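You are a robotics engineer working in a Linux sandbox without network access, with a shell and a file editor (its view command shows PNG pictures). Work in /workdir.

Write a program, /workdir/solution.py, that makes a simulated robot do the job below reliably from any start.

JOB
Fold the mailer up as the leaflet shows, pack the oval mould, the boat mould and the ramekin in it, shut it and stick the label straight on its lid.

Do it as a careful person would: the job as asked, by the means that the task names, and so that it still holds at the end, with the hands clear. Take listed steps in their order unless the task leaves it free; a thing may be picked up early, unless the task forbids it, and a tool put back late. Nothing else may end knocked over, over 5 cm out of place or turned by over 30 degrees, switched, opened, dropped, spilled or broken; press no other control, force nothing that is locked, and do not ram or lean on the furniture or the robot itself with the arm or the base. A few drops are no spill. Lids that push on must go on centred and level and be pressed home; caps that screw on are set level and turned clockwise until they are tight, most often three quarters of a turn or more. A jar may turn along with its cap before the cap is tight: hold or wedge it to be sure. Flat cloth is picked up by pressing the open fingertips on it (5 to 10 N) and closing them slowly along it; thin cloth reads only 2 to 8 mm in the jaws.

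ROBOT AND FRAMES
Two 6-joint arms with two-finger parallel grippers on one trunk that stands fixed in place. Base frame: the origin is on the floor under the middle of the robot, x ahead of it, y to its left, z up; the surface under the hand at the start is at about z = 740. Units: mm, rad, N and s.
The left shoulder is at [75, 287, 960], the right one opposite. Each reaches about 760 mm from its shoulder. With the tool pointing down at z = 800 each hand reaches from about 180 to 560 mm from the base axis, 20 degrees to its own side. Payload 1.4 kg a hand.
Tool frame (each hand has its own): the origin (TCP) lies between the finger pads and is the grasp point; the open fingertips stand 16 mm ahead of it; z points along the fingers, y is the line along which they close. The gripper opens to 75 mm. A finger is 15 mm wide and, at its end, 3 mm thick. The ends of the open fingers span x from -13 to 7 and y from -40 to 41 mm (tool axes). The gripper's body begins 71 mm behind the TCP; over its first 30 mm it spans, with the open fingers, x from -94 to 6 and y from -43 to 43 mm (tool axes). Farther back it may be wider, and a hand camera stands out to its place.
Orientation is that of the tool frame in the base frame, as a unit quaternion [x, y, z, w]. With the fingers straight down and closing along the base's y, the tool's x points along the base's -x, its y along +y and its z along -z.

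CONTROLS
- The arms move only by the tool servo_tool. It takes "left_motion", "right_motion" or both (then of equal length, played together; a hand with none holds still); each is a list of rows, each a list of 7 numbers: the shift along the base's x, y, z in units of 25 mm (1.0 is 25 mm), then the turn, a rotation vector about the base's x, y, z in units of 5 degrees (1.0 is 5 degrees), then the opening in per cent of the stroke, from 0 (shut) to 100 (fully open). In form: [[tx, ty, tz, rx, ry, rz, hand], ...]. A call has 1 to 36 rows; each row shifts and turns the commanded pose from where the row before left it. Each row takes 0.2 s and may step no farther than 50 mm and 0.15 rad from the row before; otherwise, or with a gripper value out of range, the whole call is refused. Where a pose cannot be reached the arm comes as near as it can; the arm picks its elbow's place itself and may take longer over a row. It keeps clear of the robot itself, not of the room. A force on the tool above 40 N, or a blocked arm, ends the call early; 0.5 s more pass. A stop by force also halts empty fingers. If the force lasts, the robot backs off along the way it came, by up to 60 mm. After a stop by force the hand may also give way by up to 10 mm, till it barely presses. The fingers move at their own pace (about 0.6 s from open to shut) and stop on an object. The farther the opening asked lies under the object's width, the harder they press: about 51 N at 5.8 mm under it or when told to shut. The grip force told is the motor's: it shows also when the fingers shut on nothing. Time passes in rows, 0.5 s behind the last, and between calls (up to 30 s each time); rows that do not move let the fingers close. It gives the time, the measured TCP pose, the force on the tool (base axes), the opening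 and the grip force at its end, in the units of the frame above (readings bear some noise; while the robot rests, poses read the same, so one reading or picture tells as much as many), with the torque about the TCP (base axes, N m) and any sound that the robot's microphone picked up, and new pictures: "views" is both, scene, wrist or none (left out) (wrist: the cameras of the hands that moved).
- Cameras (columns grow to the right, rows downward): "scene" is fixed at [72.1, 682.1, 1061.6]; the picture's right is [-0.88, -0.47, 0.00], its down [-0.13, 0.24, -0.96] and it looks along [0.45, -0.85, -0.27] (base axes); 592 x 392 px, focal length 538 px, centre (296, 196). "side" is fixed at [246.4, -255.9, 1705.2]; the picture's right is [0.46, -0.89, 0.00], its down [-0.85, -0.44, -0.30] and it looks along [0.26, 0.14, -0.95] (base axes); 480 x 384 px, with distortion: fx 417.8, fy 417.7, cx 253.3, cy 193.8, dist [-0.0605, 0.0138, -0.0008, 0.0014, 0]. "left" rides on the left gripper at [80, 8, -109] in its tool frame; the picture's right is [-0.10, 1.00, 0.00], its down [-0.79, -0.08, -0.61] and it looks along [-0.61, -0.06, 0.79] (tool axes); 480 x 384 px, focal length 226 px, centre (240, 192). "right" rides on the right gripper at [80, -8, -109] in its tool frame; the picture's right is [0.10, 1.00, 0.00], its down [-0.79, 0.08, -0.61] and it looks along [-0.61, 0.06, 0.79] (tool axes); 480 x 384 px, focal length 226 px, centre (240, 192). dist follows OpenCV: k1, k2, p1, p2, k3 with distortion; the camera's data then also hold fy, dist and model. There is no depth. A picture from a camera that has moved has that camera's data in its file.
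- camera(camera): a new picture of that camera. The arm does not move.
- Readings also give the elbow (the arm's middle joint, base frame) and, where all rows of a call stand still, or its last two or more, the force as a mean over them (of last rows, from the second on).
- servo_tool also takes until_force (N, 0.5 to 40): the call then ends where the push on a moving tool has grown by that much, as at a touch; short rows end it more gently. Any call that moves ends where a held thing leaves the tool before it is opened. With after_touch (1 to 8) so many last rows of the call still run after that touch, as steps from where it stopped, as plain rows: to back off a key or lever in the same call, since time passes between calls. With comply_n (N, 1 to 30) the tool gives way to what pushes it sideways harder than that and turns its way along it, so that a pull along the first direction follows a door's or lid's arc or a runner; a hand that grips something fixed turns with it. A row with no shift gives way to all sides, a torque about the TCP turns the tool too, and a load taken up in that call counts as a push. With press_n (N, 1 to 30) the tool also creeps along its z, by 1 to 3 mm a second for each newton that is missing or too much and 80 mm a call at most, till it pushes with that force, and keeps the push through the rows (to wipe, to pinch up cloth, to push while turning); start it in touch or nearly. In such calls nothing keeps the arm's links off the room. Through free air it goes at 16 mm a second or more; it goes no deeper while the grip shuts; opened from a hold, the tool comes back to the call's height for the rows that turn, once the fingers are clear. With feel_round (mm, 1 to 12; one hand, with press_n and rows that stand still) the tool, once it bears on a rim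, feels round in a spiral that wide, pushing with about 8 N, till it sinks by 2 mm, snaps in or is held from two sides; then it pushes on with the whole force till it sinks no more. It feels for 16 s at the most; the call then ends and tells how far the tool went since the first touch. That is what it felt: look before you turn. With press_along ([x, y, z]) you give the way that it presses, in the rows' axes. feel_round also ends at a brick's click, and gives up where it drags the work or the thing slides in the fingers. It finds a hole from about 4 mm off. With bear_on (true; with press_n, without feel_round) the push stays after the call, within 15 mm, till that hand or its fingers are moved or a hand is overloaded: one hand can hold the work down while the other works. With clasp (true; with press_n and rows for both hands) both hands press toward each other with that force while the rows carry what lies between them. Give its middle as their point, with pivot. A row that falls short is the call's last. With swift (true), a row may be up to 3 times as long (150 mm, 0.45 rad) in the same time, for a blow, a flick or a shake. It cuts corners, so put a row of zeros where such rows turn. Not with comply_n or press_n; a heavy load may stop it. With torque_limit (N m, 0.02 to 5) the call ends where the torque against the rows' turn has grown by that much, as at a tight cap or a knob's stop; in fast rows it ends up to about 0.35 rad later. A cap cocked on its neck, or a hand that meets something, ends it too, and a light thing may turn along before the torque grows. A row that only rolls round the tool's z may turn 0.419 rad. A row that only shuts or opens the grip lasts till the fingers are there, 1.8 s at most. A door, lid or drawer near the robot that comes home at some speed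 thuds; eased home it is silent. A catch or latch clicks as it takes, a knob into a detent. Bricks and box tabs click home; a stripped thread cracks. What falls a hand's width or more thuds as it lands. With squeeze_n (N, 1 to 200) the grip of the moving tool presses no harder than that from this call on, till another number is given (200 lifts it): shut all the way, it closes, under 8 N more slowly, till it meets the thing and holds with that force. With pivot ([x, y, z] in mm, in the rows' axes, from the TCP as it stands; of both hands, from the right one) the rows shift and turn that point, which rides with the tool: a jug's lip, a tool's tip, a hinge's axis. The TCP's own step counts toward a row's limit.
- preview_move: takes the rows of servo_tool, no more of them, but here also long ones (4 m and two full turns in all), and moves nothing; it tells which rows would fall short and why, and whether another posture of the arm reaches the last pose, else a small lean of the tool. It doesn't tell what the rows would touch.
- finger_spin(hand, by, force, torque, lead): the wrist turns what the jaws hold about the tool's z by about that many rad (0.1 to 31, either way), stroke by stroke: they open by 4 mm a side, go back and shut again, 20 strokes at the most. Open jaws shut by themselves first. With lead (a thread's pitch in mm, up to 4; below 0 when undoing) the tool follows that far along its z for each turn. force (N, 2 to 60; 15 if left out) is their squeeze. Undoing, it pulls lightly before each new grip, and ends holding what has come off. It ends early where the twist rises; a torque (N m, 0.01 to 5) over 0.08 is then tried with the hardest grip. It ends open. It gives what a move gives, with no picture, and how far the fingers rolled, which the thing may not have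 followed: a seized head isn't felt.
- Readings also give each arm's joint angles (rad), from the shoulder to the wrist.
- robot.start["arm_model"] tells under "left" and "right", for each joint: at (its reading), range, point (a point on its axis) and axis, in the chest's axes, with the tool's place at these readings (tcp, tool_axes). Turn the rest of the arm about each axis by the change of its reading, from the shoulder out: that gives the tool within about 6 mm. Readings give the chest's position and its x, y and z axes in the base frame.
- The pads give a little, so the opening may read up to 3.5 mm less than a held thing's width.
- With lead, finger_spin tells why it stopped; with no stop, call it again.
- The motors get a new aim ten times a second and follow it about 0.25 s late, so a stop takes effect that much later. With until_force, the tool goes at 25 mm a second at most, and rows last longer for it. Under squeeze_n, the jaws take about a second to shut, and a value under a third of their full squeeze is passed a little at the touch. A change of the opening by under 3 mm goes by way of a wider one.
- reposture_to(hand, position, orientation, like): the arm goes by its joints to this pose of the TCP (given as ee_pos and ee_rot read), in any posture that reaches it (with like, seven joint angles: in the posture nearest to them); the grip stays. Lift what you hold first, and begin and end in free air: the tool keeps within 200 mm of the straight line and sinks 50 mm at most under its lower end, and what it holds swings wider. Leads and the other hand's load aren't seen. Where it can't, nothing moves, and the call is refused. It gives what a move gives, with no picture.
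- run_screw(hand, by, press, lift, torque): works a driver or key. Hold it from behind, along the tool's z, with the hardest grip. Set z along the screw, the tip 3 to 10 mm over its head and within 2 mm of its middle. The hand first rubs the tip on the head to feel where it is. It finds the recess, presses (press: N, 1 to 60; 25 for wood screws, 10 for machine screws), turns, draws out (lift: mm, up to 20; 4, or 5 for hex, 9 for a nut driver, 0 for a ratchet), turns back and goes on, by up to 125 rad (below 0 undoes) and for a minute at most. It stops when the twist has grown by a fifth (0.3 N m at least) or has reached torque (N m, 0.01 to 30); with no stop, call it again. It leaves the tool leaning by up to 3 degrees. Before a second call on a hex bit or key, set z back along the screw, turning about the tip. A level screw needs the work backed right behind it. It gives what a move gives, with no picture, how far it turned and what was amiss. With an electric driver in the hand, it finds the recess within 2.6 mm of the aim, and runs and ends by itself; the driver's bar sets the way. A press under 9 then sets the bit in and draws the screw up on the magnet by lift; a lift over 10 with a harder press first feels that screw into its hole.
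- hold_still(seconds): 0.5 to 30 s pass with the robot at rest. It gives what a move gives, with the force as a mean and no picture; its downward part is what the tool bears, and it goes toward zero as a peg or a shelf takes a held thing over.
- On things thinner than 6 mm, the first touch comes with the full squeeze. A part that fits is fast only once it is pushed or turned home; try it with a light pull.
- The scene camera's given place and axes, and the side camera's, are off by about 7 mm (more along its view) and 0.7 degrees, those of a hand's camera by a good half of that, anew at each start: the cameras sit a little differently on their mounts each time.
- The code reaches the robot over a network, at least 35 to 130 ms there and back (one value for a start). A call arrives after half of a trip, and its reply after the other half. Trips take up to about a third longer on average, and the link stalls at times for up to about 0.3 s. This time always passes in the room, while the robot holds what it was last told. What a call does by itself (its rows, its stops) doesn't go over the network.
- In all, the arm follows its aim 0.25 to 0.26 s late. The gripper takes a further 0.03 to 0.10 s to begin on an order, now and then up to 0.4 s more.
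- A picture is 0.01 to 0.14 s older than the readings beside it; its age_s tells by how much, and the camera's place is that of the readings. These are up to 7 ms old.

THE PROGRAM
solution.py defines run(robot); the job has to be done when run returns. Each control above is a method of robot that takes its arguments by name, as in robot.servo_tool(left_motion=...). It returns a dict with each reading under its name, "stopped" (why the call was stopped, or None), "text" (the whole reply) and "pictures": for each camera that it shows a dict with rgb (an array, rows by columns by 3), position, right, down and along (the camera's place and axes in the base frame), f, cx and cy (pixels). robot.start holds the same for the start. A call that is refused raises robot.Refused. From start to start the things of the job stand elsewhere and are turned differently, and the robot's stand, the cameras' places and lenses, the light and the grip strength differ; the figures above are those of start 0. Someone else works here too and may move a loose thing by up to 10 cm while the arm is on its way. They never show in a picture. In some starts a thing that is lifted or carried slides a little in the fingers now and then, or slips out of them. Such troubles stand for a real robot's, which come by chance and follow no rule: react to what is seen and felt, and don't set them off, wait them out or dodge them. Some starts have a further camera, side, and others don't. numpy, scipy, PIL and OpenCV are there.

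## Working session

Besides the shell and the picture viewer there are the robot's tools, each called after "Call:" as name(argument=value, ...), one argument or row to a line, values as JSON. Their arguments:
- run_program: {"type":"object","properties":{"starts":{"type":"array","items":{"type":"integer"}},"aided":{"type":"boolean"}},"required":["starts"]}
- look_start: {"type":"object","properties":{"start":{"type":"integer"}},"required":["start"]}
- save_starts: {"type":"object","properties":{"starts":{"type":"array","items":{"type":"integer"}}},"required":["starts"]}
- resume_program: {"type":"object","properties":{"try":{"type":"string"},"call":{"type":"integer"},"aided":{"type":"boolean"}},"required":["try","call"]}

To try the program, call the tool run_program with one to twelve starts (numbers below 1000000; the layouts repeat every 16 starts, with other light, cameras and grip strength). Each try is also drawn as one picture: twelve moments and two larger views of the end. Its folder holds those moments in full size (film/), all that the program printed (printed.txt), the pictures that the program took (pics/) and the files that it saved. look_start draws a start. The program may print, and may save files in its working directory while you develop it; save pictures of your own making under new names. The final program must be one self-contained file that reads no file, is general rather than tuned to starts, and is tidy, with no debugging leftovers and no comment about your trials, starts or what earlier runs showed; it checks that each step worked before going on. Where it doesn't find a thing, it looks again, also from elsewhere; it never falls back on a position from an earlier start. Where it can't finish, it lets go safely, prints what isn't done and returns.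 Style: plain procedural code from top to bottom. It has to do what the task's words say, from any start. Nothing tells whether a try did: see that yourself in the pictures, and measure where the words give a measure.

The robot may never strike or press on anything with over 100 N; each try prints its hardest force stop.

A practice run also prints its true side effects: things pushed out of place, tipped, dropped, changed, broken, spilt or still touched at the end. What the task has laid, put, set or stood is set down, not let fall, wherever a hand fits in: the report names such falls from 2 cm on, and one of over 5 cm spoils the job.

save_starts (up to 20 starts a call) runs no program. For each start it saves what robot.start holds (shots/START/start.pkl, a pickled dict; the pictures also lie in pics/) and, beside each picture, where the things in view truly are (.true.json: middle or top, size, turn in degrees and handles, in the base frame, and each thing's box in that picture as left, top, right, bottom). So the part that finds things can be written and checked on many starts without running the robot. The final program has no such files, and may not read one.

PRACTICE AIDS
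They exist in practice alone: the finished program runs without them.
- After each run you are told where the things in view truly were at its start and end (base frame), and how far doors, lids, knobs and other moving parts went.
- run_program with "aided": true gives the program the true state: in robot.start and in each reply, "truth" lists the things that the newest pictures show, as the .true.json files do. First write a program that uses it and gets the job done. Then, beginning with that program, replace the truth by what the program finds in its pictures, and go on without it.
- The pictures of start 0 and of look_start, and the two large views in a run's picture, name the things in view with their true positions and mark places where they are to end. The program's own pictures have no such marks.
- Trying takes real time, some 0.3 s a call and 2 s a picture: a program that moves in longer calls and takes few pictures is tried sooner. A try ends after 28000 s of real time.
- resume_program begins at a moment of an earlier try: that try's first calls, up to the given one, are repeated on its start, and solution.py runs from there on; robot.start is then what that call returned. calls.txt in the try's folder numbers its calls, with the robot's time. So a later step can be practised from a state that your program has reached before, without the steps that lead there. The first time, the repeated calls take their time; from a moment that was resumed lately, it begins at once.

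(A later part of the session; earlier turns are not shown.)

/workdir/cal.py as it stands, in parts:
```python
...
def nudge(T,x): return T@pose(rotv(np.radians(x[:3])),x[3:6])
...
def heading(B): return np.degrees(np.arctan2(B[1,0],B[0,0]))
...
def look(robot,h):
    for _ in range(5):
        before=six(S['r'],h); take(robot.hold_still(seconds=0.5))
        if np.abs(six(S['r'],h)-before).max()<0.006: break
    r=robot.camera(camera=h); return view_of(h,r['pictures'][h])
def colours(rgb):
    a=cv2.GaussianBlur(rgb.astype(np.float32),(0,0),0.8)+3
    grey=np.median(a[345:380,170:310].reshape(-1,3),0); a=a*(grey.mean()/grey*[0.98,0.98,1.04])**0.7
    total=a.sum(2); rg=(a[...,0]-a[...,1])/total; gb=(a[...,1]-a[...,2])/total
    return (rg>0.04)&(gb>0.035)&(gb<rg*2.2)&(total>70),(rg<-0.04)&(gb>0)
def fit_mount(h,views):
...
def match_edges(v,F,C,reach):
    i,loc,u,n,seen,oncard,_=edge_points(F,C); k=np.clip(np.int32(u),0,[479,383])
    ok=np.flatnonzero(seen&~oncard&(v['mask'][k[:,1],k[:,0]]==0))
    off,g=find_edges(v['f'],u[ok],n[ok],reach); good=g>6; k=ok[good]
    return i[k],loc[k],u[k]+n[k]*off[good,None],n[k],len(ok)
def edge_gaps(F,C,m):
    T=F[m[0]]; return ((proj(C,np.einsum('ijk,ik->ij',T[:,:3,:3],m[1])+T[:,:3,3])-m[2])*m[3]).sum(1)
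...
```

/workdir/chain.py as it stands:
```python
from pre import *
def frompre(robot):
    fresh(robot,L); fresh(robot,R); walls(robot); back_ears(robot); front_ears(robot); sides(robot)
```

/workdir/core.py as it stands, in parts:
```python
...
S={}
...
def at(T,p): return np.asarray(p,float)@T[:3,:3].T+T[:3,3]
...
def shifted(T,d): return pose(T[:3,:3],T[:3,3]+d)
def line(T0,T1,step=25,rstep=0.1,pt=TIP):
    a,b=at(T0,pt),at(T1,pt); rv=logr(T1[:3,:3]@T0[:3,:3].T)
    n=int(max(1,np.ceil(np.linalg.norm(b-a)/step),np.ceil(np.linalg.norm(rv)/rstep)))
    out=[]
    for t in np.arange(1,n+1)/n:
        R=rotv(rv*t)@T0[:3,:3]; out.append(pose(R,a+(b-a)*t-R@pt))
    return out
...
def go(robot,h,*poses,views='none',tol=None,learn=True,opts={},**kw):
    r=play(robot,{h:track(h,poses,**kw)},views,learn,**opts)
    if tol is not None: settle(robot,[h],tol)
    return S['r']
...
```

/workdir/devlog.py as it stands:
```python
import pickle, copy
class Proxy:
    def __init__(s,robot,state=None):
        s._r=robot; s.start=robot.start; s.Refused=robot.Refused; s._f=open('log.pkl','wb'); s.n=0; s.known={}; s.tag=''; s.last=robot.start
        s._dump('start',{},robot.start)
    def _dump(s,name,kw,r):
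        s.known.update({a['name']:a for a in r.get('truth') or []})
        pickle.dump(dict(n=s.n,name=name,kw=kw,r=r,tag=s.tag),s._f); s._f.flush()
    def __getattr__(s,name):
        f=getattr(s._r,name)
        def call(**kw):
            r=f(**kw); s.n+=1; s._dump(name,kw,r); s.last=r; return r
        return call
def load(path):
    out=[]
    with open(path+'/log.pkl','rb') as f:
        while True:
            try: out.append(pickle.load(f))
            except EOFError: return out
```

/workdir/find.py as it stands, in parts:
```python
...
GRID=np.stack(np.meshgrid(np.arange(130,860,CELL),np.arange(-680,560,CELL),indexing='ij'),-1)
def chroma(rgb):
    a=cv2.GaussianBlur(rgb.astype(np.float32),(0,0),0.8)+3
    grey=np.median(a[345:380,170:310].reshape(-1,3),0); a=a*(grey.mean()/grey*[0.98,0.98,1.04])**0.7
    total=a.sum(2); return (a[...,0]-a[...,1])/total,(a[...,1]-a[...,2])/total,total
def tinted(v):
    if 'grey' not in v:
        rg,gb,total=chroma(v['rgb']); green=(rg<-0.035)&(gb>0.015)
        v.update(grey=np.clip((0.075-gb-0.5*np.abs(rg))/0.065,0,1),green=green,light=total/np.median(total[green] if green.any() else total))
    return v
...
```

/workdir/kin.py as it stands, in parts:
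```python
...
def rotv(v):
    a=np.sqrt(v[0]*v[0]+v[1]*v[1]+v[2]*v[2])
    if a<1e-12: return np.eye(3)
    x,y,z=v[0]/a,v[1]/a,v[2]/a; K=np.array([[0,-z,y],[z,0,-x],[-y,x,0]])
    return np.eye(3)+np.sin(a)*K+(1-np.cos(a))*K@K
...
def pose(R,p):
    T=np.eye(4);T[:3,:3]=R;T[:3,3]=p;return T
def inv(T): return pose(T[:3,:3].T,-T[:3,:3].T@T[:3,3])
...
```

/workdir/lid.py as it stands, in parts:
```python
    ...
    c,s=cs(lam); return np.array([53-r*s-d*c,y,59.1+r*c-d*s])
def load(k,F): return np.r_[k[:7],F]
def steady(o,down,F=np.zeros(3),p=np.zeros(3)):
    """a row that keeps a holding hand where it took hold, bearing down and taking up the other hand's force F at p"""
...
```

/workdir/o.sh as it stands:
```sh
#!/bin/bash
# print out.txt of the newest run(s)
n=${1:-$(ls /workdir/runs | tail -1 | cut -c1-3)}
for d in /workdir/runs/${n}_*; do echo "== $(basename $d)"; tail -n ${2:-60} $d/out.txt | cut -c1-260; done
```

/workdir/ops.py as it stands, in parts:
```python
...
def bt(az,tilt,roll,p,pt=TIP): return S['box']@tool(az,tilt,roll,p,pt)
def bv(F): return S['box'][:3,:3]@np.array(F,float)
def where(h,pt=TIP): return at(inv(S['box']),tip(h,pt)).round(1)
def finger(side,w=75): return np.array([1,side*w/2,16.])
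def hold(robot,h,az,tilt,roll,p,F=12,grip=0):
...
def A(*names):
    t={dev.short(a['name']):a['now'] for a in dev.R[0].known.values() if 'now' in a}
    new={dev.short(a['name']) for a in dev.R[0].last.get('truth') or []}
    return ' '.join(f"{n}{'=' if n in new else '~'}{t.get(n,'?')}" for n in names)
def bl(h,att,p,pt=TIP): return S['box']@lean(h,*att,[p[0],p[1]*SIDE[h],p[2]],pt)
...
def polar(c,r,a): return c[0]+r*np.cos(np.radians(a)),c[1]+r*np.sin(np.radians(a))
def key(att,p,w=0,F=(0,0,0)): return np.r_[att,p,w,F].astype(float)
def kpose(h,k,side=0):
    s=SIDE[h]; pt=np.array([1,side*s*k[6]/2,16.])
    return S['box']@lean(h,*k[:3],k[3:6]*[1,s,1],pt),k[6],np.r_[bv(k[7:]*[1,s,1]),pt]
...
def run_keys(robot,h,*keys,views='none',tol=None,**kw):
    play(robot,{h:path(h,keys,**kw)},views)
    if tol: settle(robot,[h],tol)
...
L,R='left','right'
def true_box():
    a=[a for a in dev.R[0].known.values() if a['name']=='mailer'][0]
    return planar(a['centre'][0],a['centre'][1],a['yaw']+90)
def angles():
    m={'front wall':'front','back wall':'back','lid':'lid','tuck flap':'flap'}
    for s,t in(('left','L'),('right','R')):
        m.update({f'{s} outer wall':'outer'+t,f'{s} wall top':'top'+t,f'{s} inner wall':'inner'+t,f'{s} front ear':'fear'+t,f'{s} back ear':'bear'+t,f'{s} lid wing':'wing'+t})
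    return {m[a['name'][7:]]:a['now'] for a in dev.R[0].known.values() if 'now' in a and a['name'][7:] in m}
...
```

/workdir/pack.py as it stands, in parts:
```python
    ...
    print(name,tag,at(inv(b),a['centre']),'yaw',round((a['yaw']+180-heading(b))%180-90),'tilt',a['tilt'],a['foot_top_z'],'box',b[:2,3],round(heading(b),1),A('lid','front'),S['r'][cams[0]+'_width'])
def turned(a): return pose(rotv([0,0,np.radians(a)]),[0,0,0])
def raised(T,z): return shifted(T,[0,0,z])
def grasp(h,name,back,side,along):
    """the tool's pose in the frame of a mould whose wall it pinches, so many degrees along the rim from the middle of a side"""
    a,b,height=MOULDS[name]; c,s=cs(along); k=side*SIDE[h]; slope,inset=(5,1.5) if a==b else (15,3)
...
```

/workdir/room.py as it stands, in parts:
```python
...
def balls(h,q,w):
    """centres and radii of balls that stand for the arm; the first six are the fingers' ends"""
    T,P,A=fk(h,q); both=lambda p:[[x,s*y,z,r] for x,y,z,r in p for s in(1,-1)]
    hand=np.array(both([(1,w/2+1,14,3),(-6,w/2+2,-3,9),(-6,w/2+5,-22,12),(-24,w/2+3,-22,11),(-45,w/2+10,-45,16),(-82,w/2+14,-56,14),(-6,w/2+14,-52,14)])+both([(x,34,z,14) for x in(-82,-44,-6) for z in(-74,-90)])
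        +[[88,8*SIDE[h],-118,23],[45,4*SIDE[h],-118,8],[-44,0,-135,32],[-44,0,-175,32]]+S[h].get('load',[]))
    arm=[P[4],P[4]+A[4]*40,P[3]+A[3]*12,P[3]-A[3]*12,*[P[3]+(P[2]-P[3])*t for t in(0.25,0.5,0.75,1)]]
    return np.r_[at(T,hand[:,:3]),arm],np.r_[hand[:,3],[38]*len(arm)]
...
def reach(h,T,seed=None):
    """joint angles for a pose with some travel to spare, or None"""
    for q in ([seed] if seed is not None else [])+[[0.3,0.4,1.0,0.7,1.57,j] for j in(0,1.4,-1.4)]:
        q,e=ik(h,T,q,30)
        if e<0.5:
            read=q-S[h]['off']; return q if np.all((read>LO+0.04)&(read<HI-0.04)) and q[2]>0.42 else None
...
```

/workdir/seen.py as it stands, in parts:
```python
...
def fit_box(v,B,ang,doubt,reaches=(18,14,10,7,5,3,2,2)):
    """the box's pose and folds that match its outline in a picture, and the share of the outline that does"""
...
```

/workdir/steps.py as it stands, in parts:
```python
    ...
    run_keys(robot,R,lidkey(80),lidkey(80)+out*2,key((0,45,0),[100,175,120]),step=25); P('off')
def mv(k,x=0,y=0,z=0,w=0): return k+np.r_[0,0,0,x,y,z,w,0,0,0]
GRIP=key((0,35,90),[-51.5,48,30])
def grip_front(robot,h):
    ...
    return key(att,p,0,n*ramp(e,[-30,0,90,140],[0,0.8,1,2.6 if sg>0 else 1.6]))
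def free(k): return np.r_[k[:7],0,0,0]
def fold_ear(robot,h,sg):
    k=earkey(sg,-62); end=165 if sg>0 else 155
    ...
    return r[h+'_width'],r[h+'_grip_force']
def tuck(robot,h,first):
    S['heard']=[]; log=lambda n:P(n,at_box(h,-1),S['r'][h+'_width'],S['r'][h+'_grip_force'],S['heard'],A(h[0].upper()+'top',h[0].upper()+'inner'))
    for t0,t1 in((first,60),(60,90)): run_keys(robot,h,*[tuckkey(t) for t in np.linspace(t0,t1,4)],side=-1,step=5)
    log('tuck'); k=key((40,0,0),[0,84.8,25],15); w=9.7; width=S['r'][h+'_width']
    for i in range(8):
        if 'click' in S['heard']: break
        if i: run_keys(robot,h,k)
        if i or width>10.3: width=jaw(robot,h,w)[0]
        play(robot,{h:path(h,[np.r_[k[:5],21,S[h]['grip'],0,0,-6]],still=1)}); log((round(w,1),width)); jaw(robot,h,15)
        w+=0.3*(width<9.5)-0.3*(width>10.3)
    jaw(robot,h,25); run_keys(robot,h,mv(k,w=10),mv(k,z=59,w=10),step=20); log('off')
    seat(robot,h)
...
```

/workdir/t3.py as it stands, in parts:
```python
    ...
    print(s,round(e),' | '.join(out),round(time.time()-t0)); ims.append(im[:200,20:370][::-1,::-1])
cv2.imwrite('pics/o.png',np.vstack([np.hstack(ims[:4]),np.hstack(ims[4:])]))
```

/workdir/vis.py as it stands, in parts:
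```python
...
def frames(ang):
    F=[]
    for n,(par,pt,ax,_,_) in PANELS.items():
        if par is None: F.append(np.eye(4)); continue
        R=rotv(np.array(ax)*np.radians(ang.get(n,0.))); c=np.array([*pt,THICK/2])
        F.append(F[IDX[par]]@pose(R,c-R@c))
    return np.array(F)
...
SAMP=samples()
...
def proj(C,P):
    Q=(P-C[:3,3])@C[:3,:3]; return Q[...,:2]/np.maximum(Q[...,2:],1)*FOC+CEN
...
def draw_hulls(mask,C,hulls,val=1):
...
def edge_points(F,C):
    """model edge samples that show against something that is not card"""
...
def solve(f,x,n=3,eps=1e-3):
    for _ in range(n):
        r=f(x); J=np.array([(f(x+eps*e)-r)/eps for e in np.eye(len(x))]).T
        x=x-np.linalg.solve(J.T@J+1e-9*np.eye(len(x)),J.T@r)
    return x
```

```bash
cd /workdir && ./o.sh "" 200 | grep -v "swing\|spy\|creep" | sed 's/ @\[.*//' | cut -c1-140
```

```text
== 095_start8
128 obs right 0.83 moved [ 7.2 -2.3] 0.2 err [-0.6 -2.5] 0.0 front=69/65 back=21/27
136 front [-23.7  26.9  33.7] back=26 front=131
137 more [-15.2  24.   29.8] [-18.2  27.1  29.3] N 7.5 lag 1.3 Lfear=-8 Rfear=-8 front=139
138 more [-11.6  24.   24.4] [-15.9  27.4  24.3] N 10.6 lag 1.7 Lfear=-24 Rfear=-24 front=145
139 more [-9.4 24.  20.1] [-15.3  28.1  22. ] N 13.9 lag 3.8 Lfear=-28 Rfear=-28 front=147
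140 more [-9.4 24.  20.1] [-14.5  28.1  22.1] N 15.6 lag 3.7 Lfear=-31 Rfear=-31
141 more [-9.4 24.  20.1] [-12.7  28.1  18.6] N 17.2 lag -0.3 Lfear=-51 Rfear=-51 front=154
142 more [-7.9 24.  16.4] [-9.8 27.4 14.5] N 19.6 lag -1.2 Lfear=-77 Rfear=-77 front=161
143 more [-6.8 24.  12.5] [-11.1  28.8  11.4] N 21.6 lag -0.2 
144 off Lfear=-40 Rfear=-40 front=81
148 obs left 0.69 moved [0.9 4.5] -1.2 err [-1.7  1.9] -0.2 front=89/81 fearL=-1/-40 fearR=-1/-40
149 MARK front
151 NEAR right {'leaflet': -28}
152 by [224.7  94.5  72.7] Ltop=2
152 NEAR right {'leaflet': -34}
153 lid [-61.6  51.3 127.6] lid=7
154 slid [16.2 37.5 42.6] Lbear=-5 Rbear=-4 back=138 lid=2
155 more [16.9 35.  30.4] [12.7 37.5 39.9] N 7.5 lag 6.5 Lbear=-8 Rbear=-8 back=141
156 more [16.9 35.  30.4] [11.5 38.  37.7] N 9.5 lag 4.3 Lbear=-14 Rbear=-14 back=144
157 more [16.9 35.  30.4] [10.3 37.6 37.2] N 10.8 lag 3.6 Lbear=-17 Rbear=-17
158 more [13.2 35.  25.3] [ 8.3 38.  34.1] N 14.4 lag 6.7 Lbear=-22 Rbear=-22 back=147 front=85
159 more [13.2 35.  25.3] [ 6.8 37.8 33. ] N 16.5 lag 5.3 Lbear=-27 Rbear=-27
160 more [13.2 35.  25.3] [ 6.3 38.1 32.3] N 18.2 lag 4.6 Lbear=-30 Rbear=-30 back=150
161 more [10.9 35.  21.1] [ 1.5 40.6 24.8] N 22.1 lag 1.7 Lbear=-37 Rbear=-37 back=152 lid=-2
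162 more [ 9.3 35.  17.5] [ 0.3 40.2 21.3] N 25.1 lag 2.3 Rbear=-50 back=156 front=80 lid=-6
163 more [ 8.3 35.  14.5] [-1.6 40.4 16. ] N 26.5 lag 0.3 Rbear=-70 back=162 lid=-17
164 back lid=-3
165 off Rbear=-36
170 obs right 0.53 moved [-2.5 -3.2] -0.1 err [-3.2 -1.3] -0.3 front=87/80 fearL=-3/-40 fearR=-1/-40 back=86/162 bearL=1/-36 bearR=-1/-36 li
171 MARK back
174 grip [-51.6  48.3  30.4] 2.0 back=92 front=89
180 obs left 0.65 moved [-0.   0.7] -0.1 err [-0.9 -0.5] -0.2 front=96/89 fearL=-1/-40 fearR=-1/-40 back=85/92 bearL=-0/-36 bearR=-1/-36 lid
186 lid [ 51.1  48.5 132.2] 2.3 front=88.5 back=89.9 lid=2.7 back=90 lid=3
191 obs right 0.55 moved [-1.5 -0.7] 0.1 err [-2.4 -1.2] -0.1 front=97/88 fearL=-2/-40 fearR=-1/-40 back=83/90 bearL=-0/-36 bearR=-2/-36
195 at [87.2 88.1 21.5] Rbear=-33 lid=1
195 NEAR right {'feeder': 0}
196 ear 90 [18.3 90.8 24.7] [23.2 94.1 28.9] Rbear=80
197 ear 165 [39.3 53.5 24.9] [46.6 58.  29.1] Rbear=172 back=92
198 off front~88.5 back~91.9 lid=0.4 Rbear=90
198 MARK bearR
203 obs right 0.56 moved [ 2.  -1.5] 0.6 err [-4.3 -2.8] 0.4 front=96/88 fearL=-3/-40 fearR=-1/-40 bearL=1/-36 bearR=89/90
206 lid [ 55.5  47.3 133.6] 2.0 front=88.5 back=91.8 lid=0.7 
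210 obs left 0.6 moved [7.6 2.8] -0.2 err [-1.8  0.1] -0.8 front=101/88 fearL=-2/-40 fearR=-3/-40 bearL=-1/-36 lid=7/0
216 at [91.2 86.5 25.7] Lbear=-34
217 ear 90 [18.3 90.8 24.7] [20.4 92.2 30.2] Lbear=79
218 ear 165 [39.3 53.5 24.9] [42.4 53.4 28. ] Lbear=172
219 off front~88.5 back~92.7 lid=0.1 Lbear=93
223 obs left 0.66 moved [-0.1  1.2] -0.3 err [-1.8  1.3] -1.1 front=101/88 fearL=-2/-40 fearR=-4/-40 bearL=89/93
224 MARK bearL
229 grip [-53.   47.   31.4] 2.3 Lbear=90
234 obs right 0.68 moved [-4.2 -6.4] 0.1 err [-4.1 -5.2] -0.0 front=112/89 fearL=-2/-40 fearR=-4/-40 lid=5/-1
238 at [-88.8  87.9  26.7] 
239 ear 90 [-15.5  90.8  25.5] [-25.1  93.6  23.6] Rfear=85
240 ear 155 [-30.8  54.7  25.5] [-30.1  58.5  25.8] Rfear=164
241 off front=89.6 back~90.5 lid~-1.0 Rfear=87
241 MARK fearR
247 obs right 0.74 moved [-1.3 -1.3] 0.4 err [-4.4 -3.5] 0.3 front=129/89 fearL=-3/-40
252 grip [-54.2  46.6  31.4] 2.2 back=89 lid=-1
256 obs left 0.83 moved [-3.8  5.8] 0.3 err [-1.3  1.3] -0.4 front=131/90 fearL=-6/-40 lid=5/-1
258 at [-89.9  90.8  24.2] 
259 ear 90 [-15.5  90.8  25.5] [-22.3  94.2  25. ] Lfear=78
260 ear 155 [-30.8  54.7  25.5] [-33.   59.4  25.7] Lfear=165
261 off front=90.5 back~88.9 lid~-1.3 Lfear=87
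265 obs left 0.88 moved [ 1.1 -3.7] -0.5 err [-2.1  0.7] -0.8 front=149/90 fearL=84/87 lid=5/-1
266 MARK ears
267 rolled front=90.0 back=88.8 lid~-1.3 Router=16
268 under [ -1.1 172.8  70.4] Linner=2 Louter=4
269 60 [ -6.2 146.3  90.7] front=90.8 back~88.8 lid~-1.3 Linner=7 Louter=51 Ltop=8 Router=5
270 side [ -5.8  95.4 107. ] front=91.0 back~88.8 lid~-1.3 Lfear=89 Louter=82 front=91
271 over [-8.  39.  61.1] [-5.3 37.9 64. ] Linner=12 Louter=90 Ltop=80
271 MARK overleft
273 STOP stopped in row 7 (left hand): the held thing left the tool; the comman
274 STOP stopped in row 2 (left hand): the held thing left the tool; the comman
275 tuck [ 5.2 77.  29.2] 9.1 5.0 [] Ltop=71.3 Linner=108.7 Linner=109 Ltop=71
276 (9.7, 9.1) [ 3.3 76.6 24.5] 9.4 7.1 ['click'] Ltop=80.8 Linner=99.5 Linner=100 Ltop=81
279 off [-0.8 68.2 84.9] 25.0 0.1 ['click'] Ltop=82.4 Linner=96.8 Linner=97 Ltop=82
280 seat [ 1.  64.9 50.5] ['click'] Linner=92 Ltop=88
281 off ['click'] 
282 MARK sideL
288 obs left 0.64 moved [-1.5  4.6] -0.3 err [-1.6  3.2] -0.2 front=101/91 back=82/89 lid=8/-2
291 grip [-51.9  46.9  30.4] 2.5 
295 obs right 0.69 moved [-4.3 -4.6] -0.5 err [-3.9 -2.4] -0.6 front=118/91 back=81/89 lid=7/-2
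297 rolled front=90.6 back=88.6 lid~-2.3 
298 under [ -5.6 172.6  65.2] Router=7 Rtop=2
299 60 [ -6.8 145.3  89.2] front=90.6 back~88.6 lid~-2.3 Rinner=6 Router=52 Rtop=7
300 side [ -7.1  95.2 105.7] front=90.6 back~88.6 lid~-2.3 Router=83
301 over [-8.  39.  61.1] [-7.2 37.  61.5] Rfear=89 Rinner=12 Router=89 Rtop=88
301 MARK overright
303 STOP stopped in row 8 (right hand): the held thing left the tool; the comma
304 tuck [ 2.4 76.8 25.6] 12.8 0.0 [] Rtop=74.0 Rinner=104.8 Rinner=105 Rtop=74 front=89
306 (9.7, 10.1) [-3.4 78.6 19. ] 10.0 0.1 ['click'] Rtop=81.2 Rinner=99.0 Rinner=99 Rtop=81
309 off [ 1.2 71.6 83.5] 24.9 0.0 ['click'] Rtop=81.1 Rinner=98.1 
310 seat [ 0.9 63.8 50.9] ['click'] Rinner=86 Rtop=94
311 off ['click'] 
316 obs right 0.59 moved [ 2.  -2.2] -0.2 err [-3.9 -3.6] -0.8 front=100/90 outerL=83/90 fearR=89/89 innerR=90/86 topR=88/94 outerR=91/90 ba
317 MARK sideR
317 MARK end
317 END real 489 cpu 19 sim 567.4
```

```bash
cd /workdir && cat > t6.py <<'EE'
import devlog,sys,numpy as np
last={}
for e in devlog.load(sys.argv[1]):
    r=e['r']
    for a in r.get('truth') or []:
        if any(n in a['name'] for n in('oval','boat','ramekin','label')):
            c=np.array(a['centre'])
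            if a['name'] in last and np.linalg.norm(c-last[a['name']][0])>3: print(e['n'],e['name'],a['name'],last[a['name']],c,'L',r.get('left_ee_pos'),'R',r.get('right_ee_pos'))
            last[a['name']]=(c,e['n'],r.get('left_ee_pos'))
EE
python3 t6.py runs/095_start8
cat > t7.py <<'EE'
import pickle,glob,sys,time
from seen import *
NOM=[(128,dict(front=68,back=27)),(148,dict(front=84,fearL=-38,fearR=-38)),(170,dict(back=87,bearL=-35,bearR=-35)),(180,dict(front=89)),(203,dict(bearR=88)),(223,dict(bearL=88)),(247,dict(fearR=86)),(265,dict(fearL=86)),(288,dict(outerL=90,topL=90,innerL=90)),(316,dict(outerR=90,topR=90,innerR=90))]
ims=[]
for f in sorted(glob.glob('runs/095_start8/obs*.pkl')):
    o=pickle.load(open(f,'rb')); n=int(f[-7:-4]); a={}
    for k,d in NOM:
        if n>=k: a.update(d)
    B,ang,share=fit_box(o['v'],o['B0'],a,{k:8 for k in a if k[:4] in('fron','back','fear','bear')}); e=inv(o['B'])@B
    print(n,o['v']['h'][0],round(share,2),e[:2,3],round(heading(e),1),' '.join(f'{k}={ang[k]:.0f}/{t:.0f}' for k,t in o['ang'].items() if abs(ang[k]-t)>5))
    im=o['v']['rgb'].copy(); i,loc,u,nn,seen,on,_=edge_points(frames(ang),inv(B)@o['v']['C'])
    for p,c in zip(u[seen],on[seen]): cv2.circle(im,tuple(np.int32(p+0.5)),1,(0,0,255) if c else (255,0,0),-1)
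    ims.append(im)
cv2.imwrite('pics/o.png',np.vstack([np.hstack([ims[k] for k in r]) for r in((1,2,5),(8,12,14))])[...,::-1])
EE
python3 t7.py
```

```text
268 servo_tool ramekin (array([414., 219., 751.]), 267, [382.3, 201.3, 839.2]) [473. 281. 751.] L [380.6, 142.3, 820.0] R [343.7, -115.3, 789.2]
128 r 0.83 [-0.6 -2.5] 0.0 back=22/27
148 l 0.81 [-1.7  1.8] -0.2 
170 r 0.84 [-4.6 -3.8] -0.1 fearL=-34/-40 back=90/162
180 l 0.78 [-1.7  1.1] -0.6 
191 r 0.78 [-3.3 -4.1] -0.2 
203 r 0.74 [-4.7 -4.2] 0.3 
210 l 0.75 [-2.   0.6] -0.8 
223 l 0.76 [-1.6  1.6] -1.0 bearR=85/90
234 r 0.71 [-3.8 -5. ] -0.2 
247 r 0.73 [-4.5 -3.8] 0.3 
256 l 0.69 [-1.   1.5] -0.3 bearR=84/90
265 l 0.74 [-2.1  1.4] -0.8 front=96/90
288 l 0.63 [-1.5  3.3] -0.1 bearL=82/89 bearR=84/90 lid=4/-2
295 r 0.61 [-4.3 -3.5] -0.5 
316 r 0.59 [-3.9 -3.9] -0.9 outerL=84/90 bearR=82/89 lid=3/-2
```

View /workdir/pics/o.png

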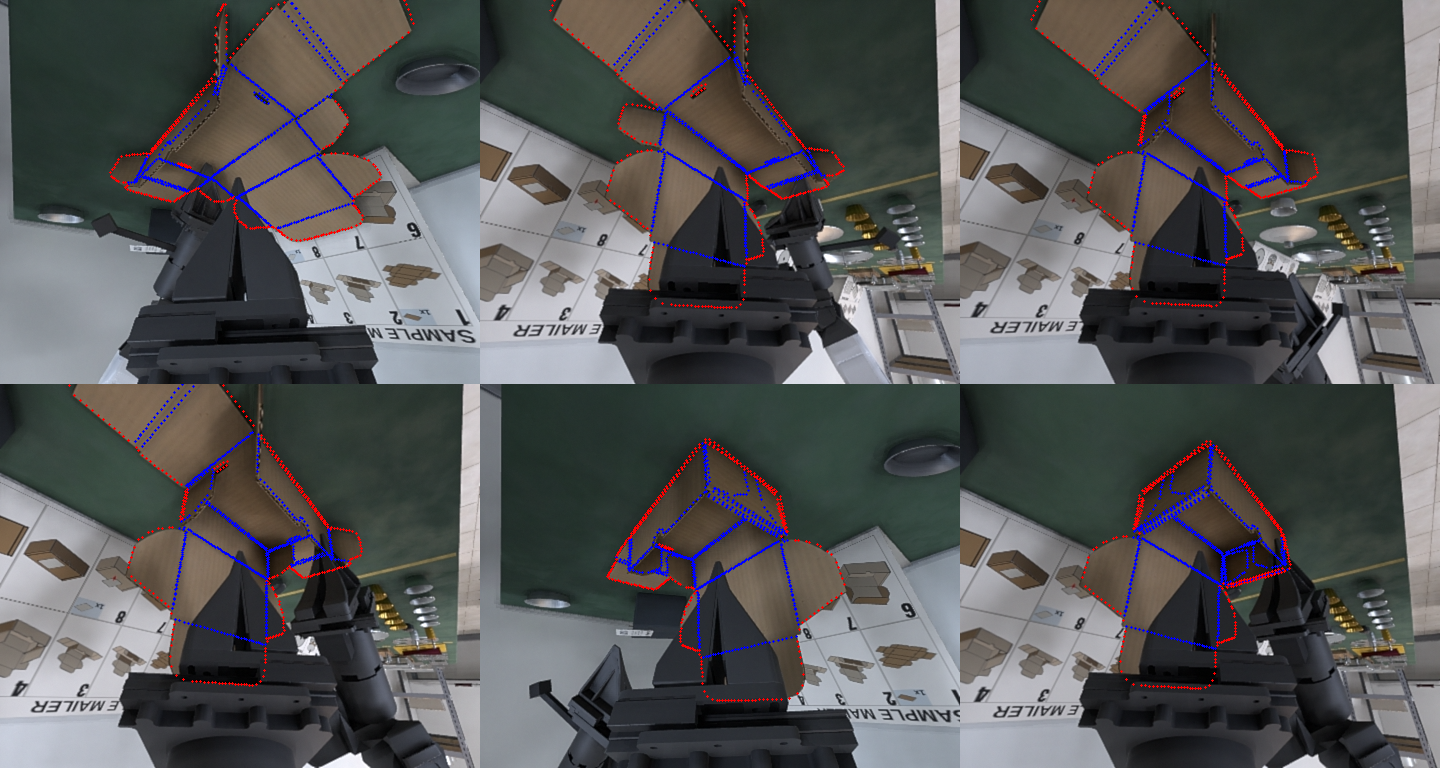

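```bash
cd /workdir && grep -n "^7[0-9] \|^8[0-2] " runs/089_start9/out.txt | cut -c1-200; cat > t8.py <<'EE'
import pickle,devlog
from chain import *
for e in devlog.load('runs/089_start9'):
    if 73<=e['n']<=78: r=e['r']; print(e['n'],e['name'],r.get('left_ee_pos'),r.get('left_ft_force'),r.get('left_width'),(r.get('stopped') or '')[:120],len(e['kw'].get('left_motion',[])),[ (a['centre'],a['tilt']) for a in r.get('truth') or [] if 'boat' in a['name']])
n,s=pickle.load(open('runs/095_start8/mark_sideR.pkl','rb')); S.update(s)
def panel_gap(h,k,ang,side=0):
    q=reach(h,kpose(h,k,side)[0])
    if q is None: return None
    c,r=balls(h,q,k[6]); p=at(inv(S['box']),c); F=frames(ang)[SAMP[:,0].astype(int)]; Q=np.einsum('ijk,ik->ij',F[:,:3,:2],SAMP[:,1:3])+F[:,:3,3]
    return round((np.linalg.norm(p[:,None]-Q,axis=-1)-r[:,None]).min())
base={**ROLLED('L'),**ROLLED('R')}
for k in(VIEW,key((18,18,45),[-55,105,130]),key((22,22,45),[-50,100,135])):
    print([panel_gap(R,k,{**base,**a}) for a in({},dict(wingL=93,wingR=93),dict(wingL=93,wingR=93,flap=58),dict(wingL=93,wingR=93,flap=58,lid=10))])
EE
python3 t8.py; python3 -c "import black" ; python3 -c "import autopep8"; python3 --version
```

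```text
20:71 pick 35 0.58 [-4.1  2.8] 0
21:75 pick 0 0.8 [ 2.1 -1.4] -2
22:76 STOP stopped in row 4 (left hand): the force on the tool passed its limit a
23:77 boat at [140.1 243.7   8. ] yaw -19 tilt 0 [740.0, 757.0] box [ 419. -167.] 35.0 lid~-0.0 front=0.0 28.6
24:80 boat up [138.2 246.2  41. ] yaw -23 tilt 2 [772.0, 791.0] box [ 419. -167.] 35.0 lid~-0.0 front=0.0 2.6
25:80 swing left [0, 0, 25] 8 [30, 23]
73 servo_tool [377.2, 124.9, 799.0] [5.0, -2.3, -1.9] 28.6  1 [([394.0, 113.0, 748.0], 0)]
74 hold_still [377.8, 124.3, 799.7] [4.4, -2.6, -2.2] 28.6  0 [([394.0, 113.0, 748.0], 0)]
75 camera None None None  0 [([394.0, 113.0, 748.0], 0)]
76 servo_tool [379.7, 125.3, 762.8] [-1.6, 0.2, 3.8] 28.6 stopped in row 4 (left hand): the force on the tool passed its limit at 40 N (the readings are from after the stop); the 4 [([394.0, 113.0, 748.0], 0)]
77 camera None None None  0 [([394.0, 113.0, 748.0], 0)]
78 servo_tool [380.0, 125.0, 763.1] [-0.3, -0.5, 1.2] 2.6  1 [([393.0, 114.0, 749.0], 3)]
[49, 48, 36, 29]
[61, 60, 43, 40]
[66, 57, 52, 44]
Python 3.13.15Traceback (most recent call last):
  File "<string>", line 1, in <module>
    import black
ModuleNotFoundError: No module named 'black'
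Traceback (most recent call last):
  File "<string>", line 1, in <module>
    import autopep8
ModuleNotFoundError: No module named 'autopep8'
```

```bash
cd /workdir && cat > seen.py <<'EE'
from ops import *
from room import *
import pickle
VIEW=key((18,18,45),[-50,100,130])
OUT=key((10,40,45),[-20,190,130])
def brownness(rgb):
    a=balanced(rgb); return np.minimum(a[...,0]-a[...,2],4*(a[...,0]-a[...,1]))
def fit_box(v,B,ang):
    """the box's pose that matches its outline in a picture: the share of the outline that does, the pose, the folds and the camera in the box's frame"""
    names=NAMES[1:]; start=np.array([ang.get(n,0.) for n in names]); x=np.zeros(9+len(names))
    spread=np.r_[8,8,4,[0.3]*3,[1.5]*3,[7 if ang.get(n) else 3 for n in names]]; moved=lambda x:B@pose(rotv([0,0,np.radians(x[2])]),[x[0],x[1],0])
    model=lambda x:(frames(dict(zip(names,start+x[9:]))),inv(moved(x))@nudge(v['C'],x[3:9]))
    for reach in(18,14,10,7,5,3,2,2):
        m=match_edges(v,*model(x),reach); w=2/reach/np.sqrt(1+(edge_gaps(*model(x),m)/(reach/3))**2)
        x=solve(lambda x:np.r_[edge_gaps(*model(x),m)*w,x/spread],x,1,0.01)
    return (np.abs(edge_gaps(*model(x),m))<1).sum()/max(m[4],60),moved(x),dict(zip(names,start+x[9:])),model(x)[1]
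def search_box(v,B,ang):
    """poses far and wide round B at which the box would cover the card in the picture"""
    F=frames(ang)[SAMP[::5,0].astype(int)]; P=np.einsum('ijk,ik->ij',F[:,:3,:2],SAMP[::5,1:3]-4*SAMP[::5,3:5])+F[:,:3,3]
    card=np.where(v['mask']>0,0.6,colours(v['rgb'])[0]); g=np.stack(np.meshgrid(*[np.arange(-120,121,10.)]*2,[0]),-1).reshape(-1,1,3); found=[]
    for a in range(-30,31,10):
        u=proj(v['C'],at(B@turned(a),P)+g); score=map_coordinates(card,[u[...,1],u[...,0]],order=0,cval=0.6).mean(1)
        found.append((score.max(),shifted(B@turned(a),g[score.argmax(),0])))
    return [B for _,B in sorted(found,key=lambda f:-f[0])[:3]]
def sight_box(v):
    """the best fit of the box in a picture, first where it was last and then round about"""
    v['f']=brownness(v['rgb']); fit=fit_box(v,S['box'],S['ang'])
    if fit[0]>0.5: return fit
    other=max((fit_box(v,B,S['ang']) for B in search_box(v,S['box'],S['ang'])),key=lambda f:f[0])
    return other if other[0]>fit[0]+0.1 else fit
def fold_seen(v,fit,name):
    """a panel's angle: as fitted, unless the outline speaks clearly for a smaller one"""
    def support(a):
        m=match_edges(v,frames({**fit[2],name:a}),fit[3],3); return 2*len(m[0])-m[4]
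    return max([(support(fit[2][name])+6,fit[2][name])]+[(support(a),a) for a in np.arange(-60,fit[2][name]-10,6.)])[1]
def apart(A_,B):
    """how far two poses of the box differ at its sides"""
    return np.linalg.norm(at(A_,[[0,100,0],[0,-100,0]])-at(B,[[0,100,0],[0,-100,0]]),axis=1).max()
def observe(robot,h,slack=0,**folded):
    """look at the box with a free hand and note its pose, if that differs by more than slack; tells how far the named panels fall short of their angles"""
    S['ang'].update(folded); run_keys(robot,h,OUT,step=25,still=0); before=S['box']
    for k in(VIEW,mv(VIEW,0,30,70),mv(VIEW,-20,80,110)):
        run_keys(robot,h,k); v=look(robot,h); fit=sight_box(v)
        if fit[0]>0.35: break
    audit(robot,v,fit,folded)
    if fit[0]<=0.35: raise RuntimeError('the mailer is not to be seen')
    far=apart(fit[1],before); S['view']=v
    if far>30: go(robot,h,raised(S[h]['aim'],120))
    if far>slack: S['box']=fit[1]
    run_keys(robot,h,*[mv(OUT,z=120)]*int(far>30),OUT,step=25,still=0)
    return max([a-fold_seen(v,fit,name) for name,a in folded.items()],default=0)
def audit(robot,v,fit,folded):
    share,B,ang,_=fit; d=inv(S['box'])@B; out=dict(v=v,B0=S['box'],a0=dict(S['ang']),folded=folded); text=''
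    if dev.R[0].known and 'G' in S:
        Bt=S['G']@true_box(); e=inv(Bt)@B; out.update(B=Bt,ang=angles()); text=f"err {e[:2,3]} {heading(e):.1f} "
    print('obs',v['h'],round(share,2),'moved',d[:2,3],round(heading(d),1),text,*[f'{n}={fold_seen(v,fit,n):.0f}' for n in folded],*[f'{n}~{a:.0f}' for n,a in ang.items() if abs(a-S['ang'].get(n,0))>9])
    pickle.dump(out,open(f'obs{dev.R[0].n:03d}.pkl','wb'))
EE
python3 - <<'EE'
import re
s=open('cal.py').read()
s=s.replace('''def colours(rgb):
    a=cv2.GaussianBlur(rgb.astype(np.float32),(0,0),0.8)+3
    grey=np.median(a[345:380,170:310].reshape(-1,3),0); a=a*(grey.mean()/grey*[0.98,0.98,1.04])**0.7
    total=a.sum(2); rg=(a[...,0]-a[...,1])/total; gb=(a[...,1]-a[...,2])/total
    return''','''def balanced(rgb):
    """a hand camera's picture with its colour cast taken off, judged by the grey of the gripper"""
    a=cv2.GaussianBlur(rgb.astype(np.float32),(0,0),0.8)+3
    grey=np.median(a[345:380,170:310].reshape(-1,3),0); return a*(grey.mean()/grey*[0.98,0.98,1.04])**0.7
def chroma(rgb):
    a=balanced(rgb); total=a.sum(2); return (a[...,0]-a[...,1])/total,(a[...,1]-a[...,2])/total,total
def colours(rgb):
    """where a picture shows card, and where the green table"""
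    rg,gb,total=chroma(rgb)
    return''')
open('cal.py','w').write(s)
s=open('find.py').read()
a=s.index('def chroma'); b=s.index('def tinted'); open('find.py','w').write(s[:a]+s[b:])
s=open('pack.py').read()
s=s.replace('''def turned(a): return pose(rotv([0,0,np.radians(a)]),[0,0,0])
def raised(T,z): return shifted(T,[0,0,z])
''',''); open('pack.py','w').write(s)
s=open('core.py').read()
s=s.replace('def line(','''def raised(T,z): return shifted(T,[0,0,z])
def turned(a): return pose(rotv([0,0,np.radians(a)]),[0,0,0])
def line('''); open('core.py','w').write(s)
s=open('steps.py').read()
mvs="def mv(k,x=0,y=0,z=0,w=0): return k+np.r_[0,0,0,x,y,z,w,0,0,0]\n"; fr="def free(k): return np.r_[k[:7],0,0,0]\n"
s=s.replace(mvs,'').replace(fr,''); a=s.index('def jaw'); b=s.index('def tuck(') ; jaw=s[a:b]; s=s[:a]+s[b:]; open('steps.py','w').write(s)
s=open('lid.py').read(); ld="def load(k,F): return np.r_[k[:7],F]\n"; open('lid.py','w').write(s.replace(ld,''))
s=open('ops.py').read()
a=s.index('def bt('); b=s.index('def bv('); s=s[:a]+s[b:]
a=s.index('def finger('); b=s.index('def A('); s=s[:a]+s[b:]
a=s.index('def bl('); b=s.index('def key('); s=s[:a]+s[b:]
s=s.replace('def kpose',mvs+fr+ld+'def kpose')+jaw
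open('ops.py','w').write(s)
EE
cat > t7.py <<'EE'
import pickle,glob,sys,time
from seen import *
NOM=[(128,dict(front=68,back=27)),(148,dict(front=84,fearL=-38,fearR=-38)),(170,dict(back=87,bearL=-35,bearR=-35)),(180,dict(front=89)),(203,dict(bearR=88)),(223,dict(bearL=88)),(247,dict(fearR=86)),(265,dict(fearL=86)),(288,dict(outerL=90,topL=90,innerL=90)),(316,dict(outerR=90,topR=90,innerR=90))]
FALSE={128:dict(front=84),148:dict(back=87),191:dict(bearR=88),210:dict(bearL=88),234:dict(fearR=86),256:dict(fearL=86),265:dict(outerL=90,topL=90,innerL=90)}
rng=np.random.default_rng(0)
for f in sorted(glob.glob('runs/095_start8/obs*.pkl')):
    o=pickle.load(open(f,'rb')); n=int(f[-7:-4]); a={}; v=o['v']
    for k,d in NOM:
        if n>=k: a.update(d); new=d
    S['box'],S['ang']=o['B0'],a; t=time.time(); fit=sight_box(v); out=[n,round(fit[0],2),{k:round(fold_seen(v,fit,k)) for k in new},round(time.time()-t,1)]
    if n in FALSE:
        S['ang']={**a,**FALSE[n]}; f2=sight_box(v); out+=['false',round(f2[0],2),round(apart(f2[1],fit[1])),{k:round(fold_seen(v,f2,k)) for k in FALSE[n]}]
    S['ang']=a; res=[]
    for i in range(3):
        S['box']=shifted(o['B0']@turned(rng.uniform(-15,15)),[*rng.uniform(-70,70,2),0]); f3=sight_box(v); res.append((round(f3[0],2),round(apart(f3[1],fit[1]))))
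    print(*out,'moved',*[f'{a}:{b}' for a,b in res])
EE
python3 t7.py
```

```text
128 0.84 {'front': 67, 'back': 22} 0.9 false 0.79 0 {'front': 83} moved 0.84:1 0.84:1 0.85:2
148 0.8 {'front': 77, 'fearL': -41, 'fearR': -36} 0.7 false 0.54 2 {'back': 24} moved 0.79:1 0.8:0 0.78:1
170 0.82 {'back': 90, 'bearL': -35, 'bearR': -36} 0.9 moved 0.81:1 0.7:3 0.75:1
180 0.78 {'front': 78} 0.8 moved 0.77:1 0.79:1 0.79:2
191 0.77 {'front': 91} 0.7 false 0.71 1 {'bearR': -48} moved 0.77:0 0.74:4 0.81:2
203 0.74 {'bearR': 90} 0.8 moved 0.72:1 0.71:1 0.71:1
210 0.75 {'bearR': 87} 0.8 false 0.7 1 {'bearL': -42} moved 0.74:2 0.75:1 0.73:1
223 0.75 {'bearL': 89} 0.8 moved 0.74:1 0.74:0 0.74:1
234 0.72 {'bearL': 86} 0.7 false 0.73 0 {'fearR': 0} moved 0.71:1 0.74:1 0.72:2
247 0.73 {'fearR': 86} 0.8 moved 0.57:13 0.71:1 0.72:1
256 0.69 {'fearR': -12} 0.7 false 0.69 0 {'fearL': 0} moved 0.66:1 0.66:2 0.72:0
265 0.74 {'fearL': 0} 0.7 false 0.48 1 {'outerL': 12, 'topL': 90, 'innerL': 90} moved 0.76:4 0.75:2 0.73:1
288 0.63 {'outerL': 91, 'topL': 90, 'innerL': 90} 1.4 moved 0.67:1 0.65:3 0.67:1
295 0.6 {'outerL': 81, 'topL': 79, 'innerL': 88} 1.3 moved 0.23:50 0.59:3 0.59:2
316 0.62 {'outerR': 91, 'topR': 90, 'innerR': 90} 1.3 moved 0.62:1 0.59:1 0.58:2
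```

```bash
cd /workdir && python3 - <<'EE'
s=open('seen.py').read()
a=s.index('def fold_seen'); b=s.index('def apart')
s=s[:a]+'''def silhouette(C,ang):
    mask=np.zeros((384,480),np.uint8)
    draw_hulls(mask,C,[at(T,np.c_[poly,np.full(len(poly),THICK/2)]) for T,poly in zip(frames(ang),POLY)]); return mask
def fold_seen(v,fit,name):
    """a panel's angle: as fitted, unless card shows where it would stand at a smaller one"""
    _,_,ang,C=fit; votes=np.where(colours(v['rgb'])[0],1,-2)*(cv2.dilate(silhouette(C,ang),np.ones((7,7)))|v['mask']==0)
    return max([(100,ang[name])]+[((votes*silhouette(C,{**ang,name:a})).sum(),a) for a in np.arange(-60,ang[name],5.)])[1]
'''+s[b:]
open('seen.py','w').write(s)
EE
sed -i 's/range(3):/range(0):/' t7.py; python3 t7.py
```

```text
128 0.84 {'front': 67, 'back': 22} 0.6 false 0.79 0 {'front': 83} moved
148 0.8 {'front': 77, 'fearL': -41, 'fearR': -36} 0.6 false 0.54 2 {'back': 25} moved
170 0.82 {'back': 90, 'bearL': -35, 'bearR': -36} 0.6 moved
180 0.78 {'front': 91} 0.5 moved
191 0.77 {'front': 91} 0.6 false 0.71 1 {'bearR': -40} moved
203 0.74 {'bearR': 90} 0.6 moved
210 0.75 {'bearR': 87} 0.6 false 0.7 1 {'bearL': -40} moved
223 0.75 {'bearL': 89} 0.6 moved
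234 0.72 {'bearL': 86} 0.7 false 0.73 0 {'fearR': 86} moved
247 0.73 {'fearR': 86} 0.6 moved
256 0.69 {'fearR': 86} 0.5 false 0.69 0 {'fearL': 86} moved
265 0.74 {'fearL': 86} 0.6 false 0.48 1 {'outerL': 0, 'topL': 90, 'innerL': 90} moved
288 0.63 {'outerL': 91, 'topL': 90, 'innerL': 90} 0.7 moved
295 0.6 {'outerL': 81, 'topL': 79, 'innerL': 88} 0.6 moved
316 0.62 {'outerR': 91, 'topR': 90, 'innerR': 90} 0.7 moved
```

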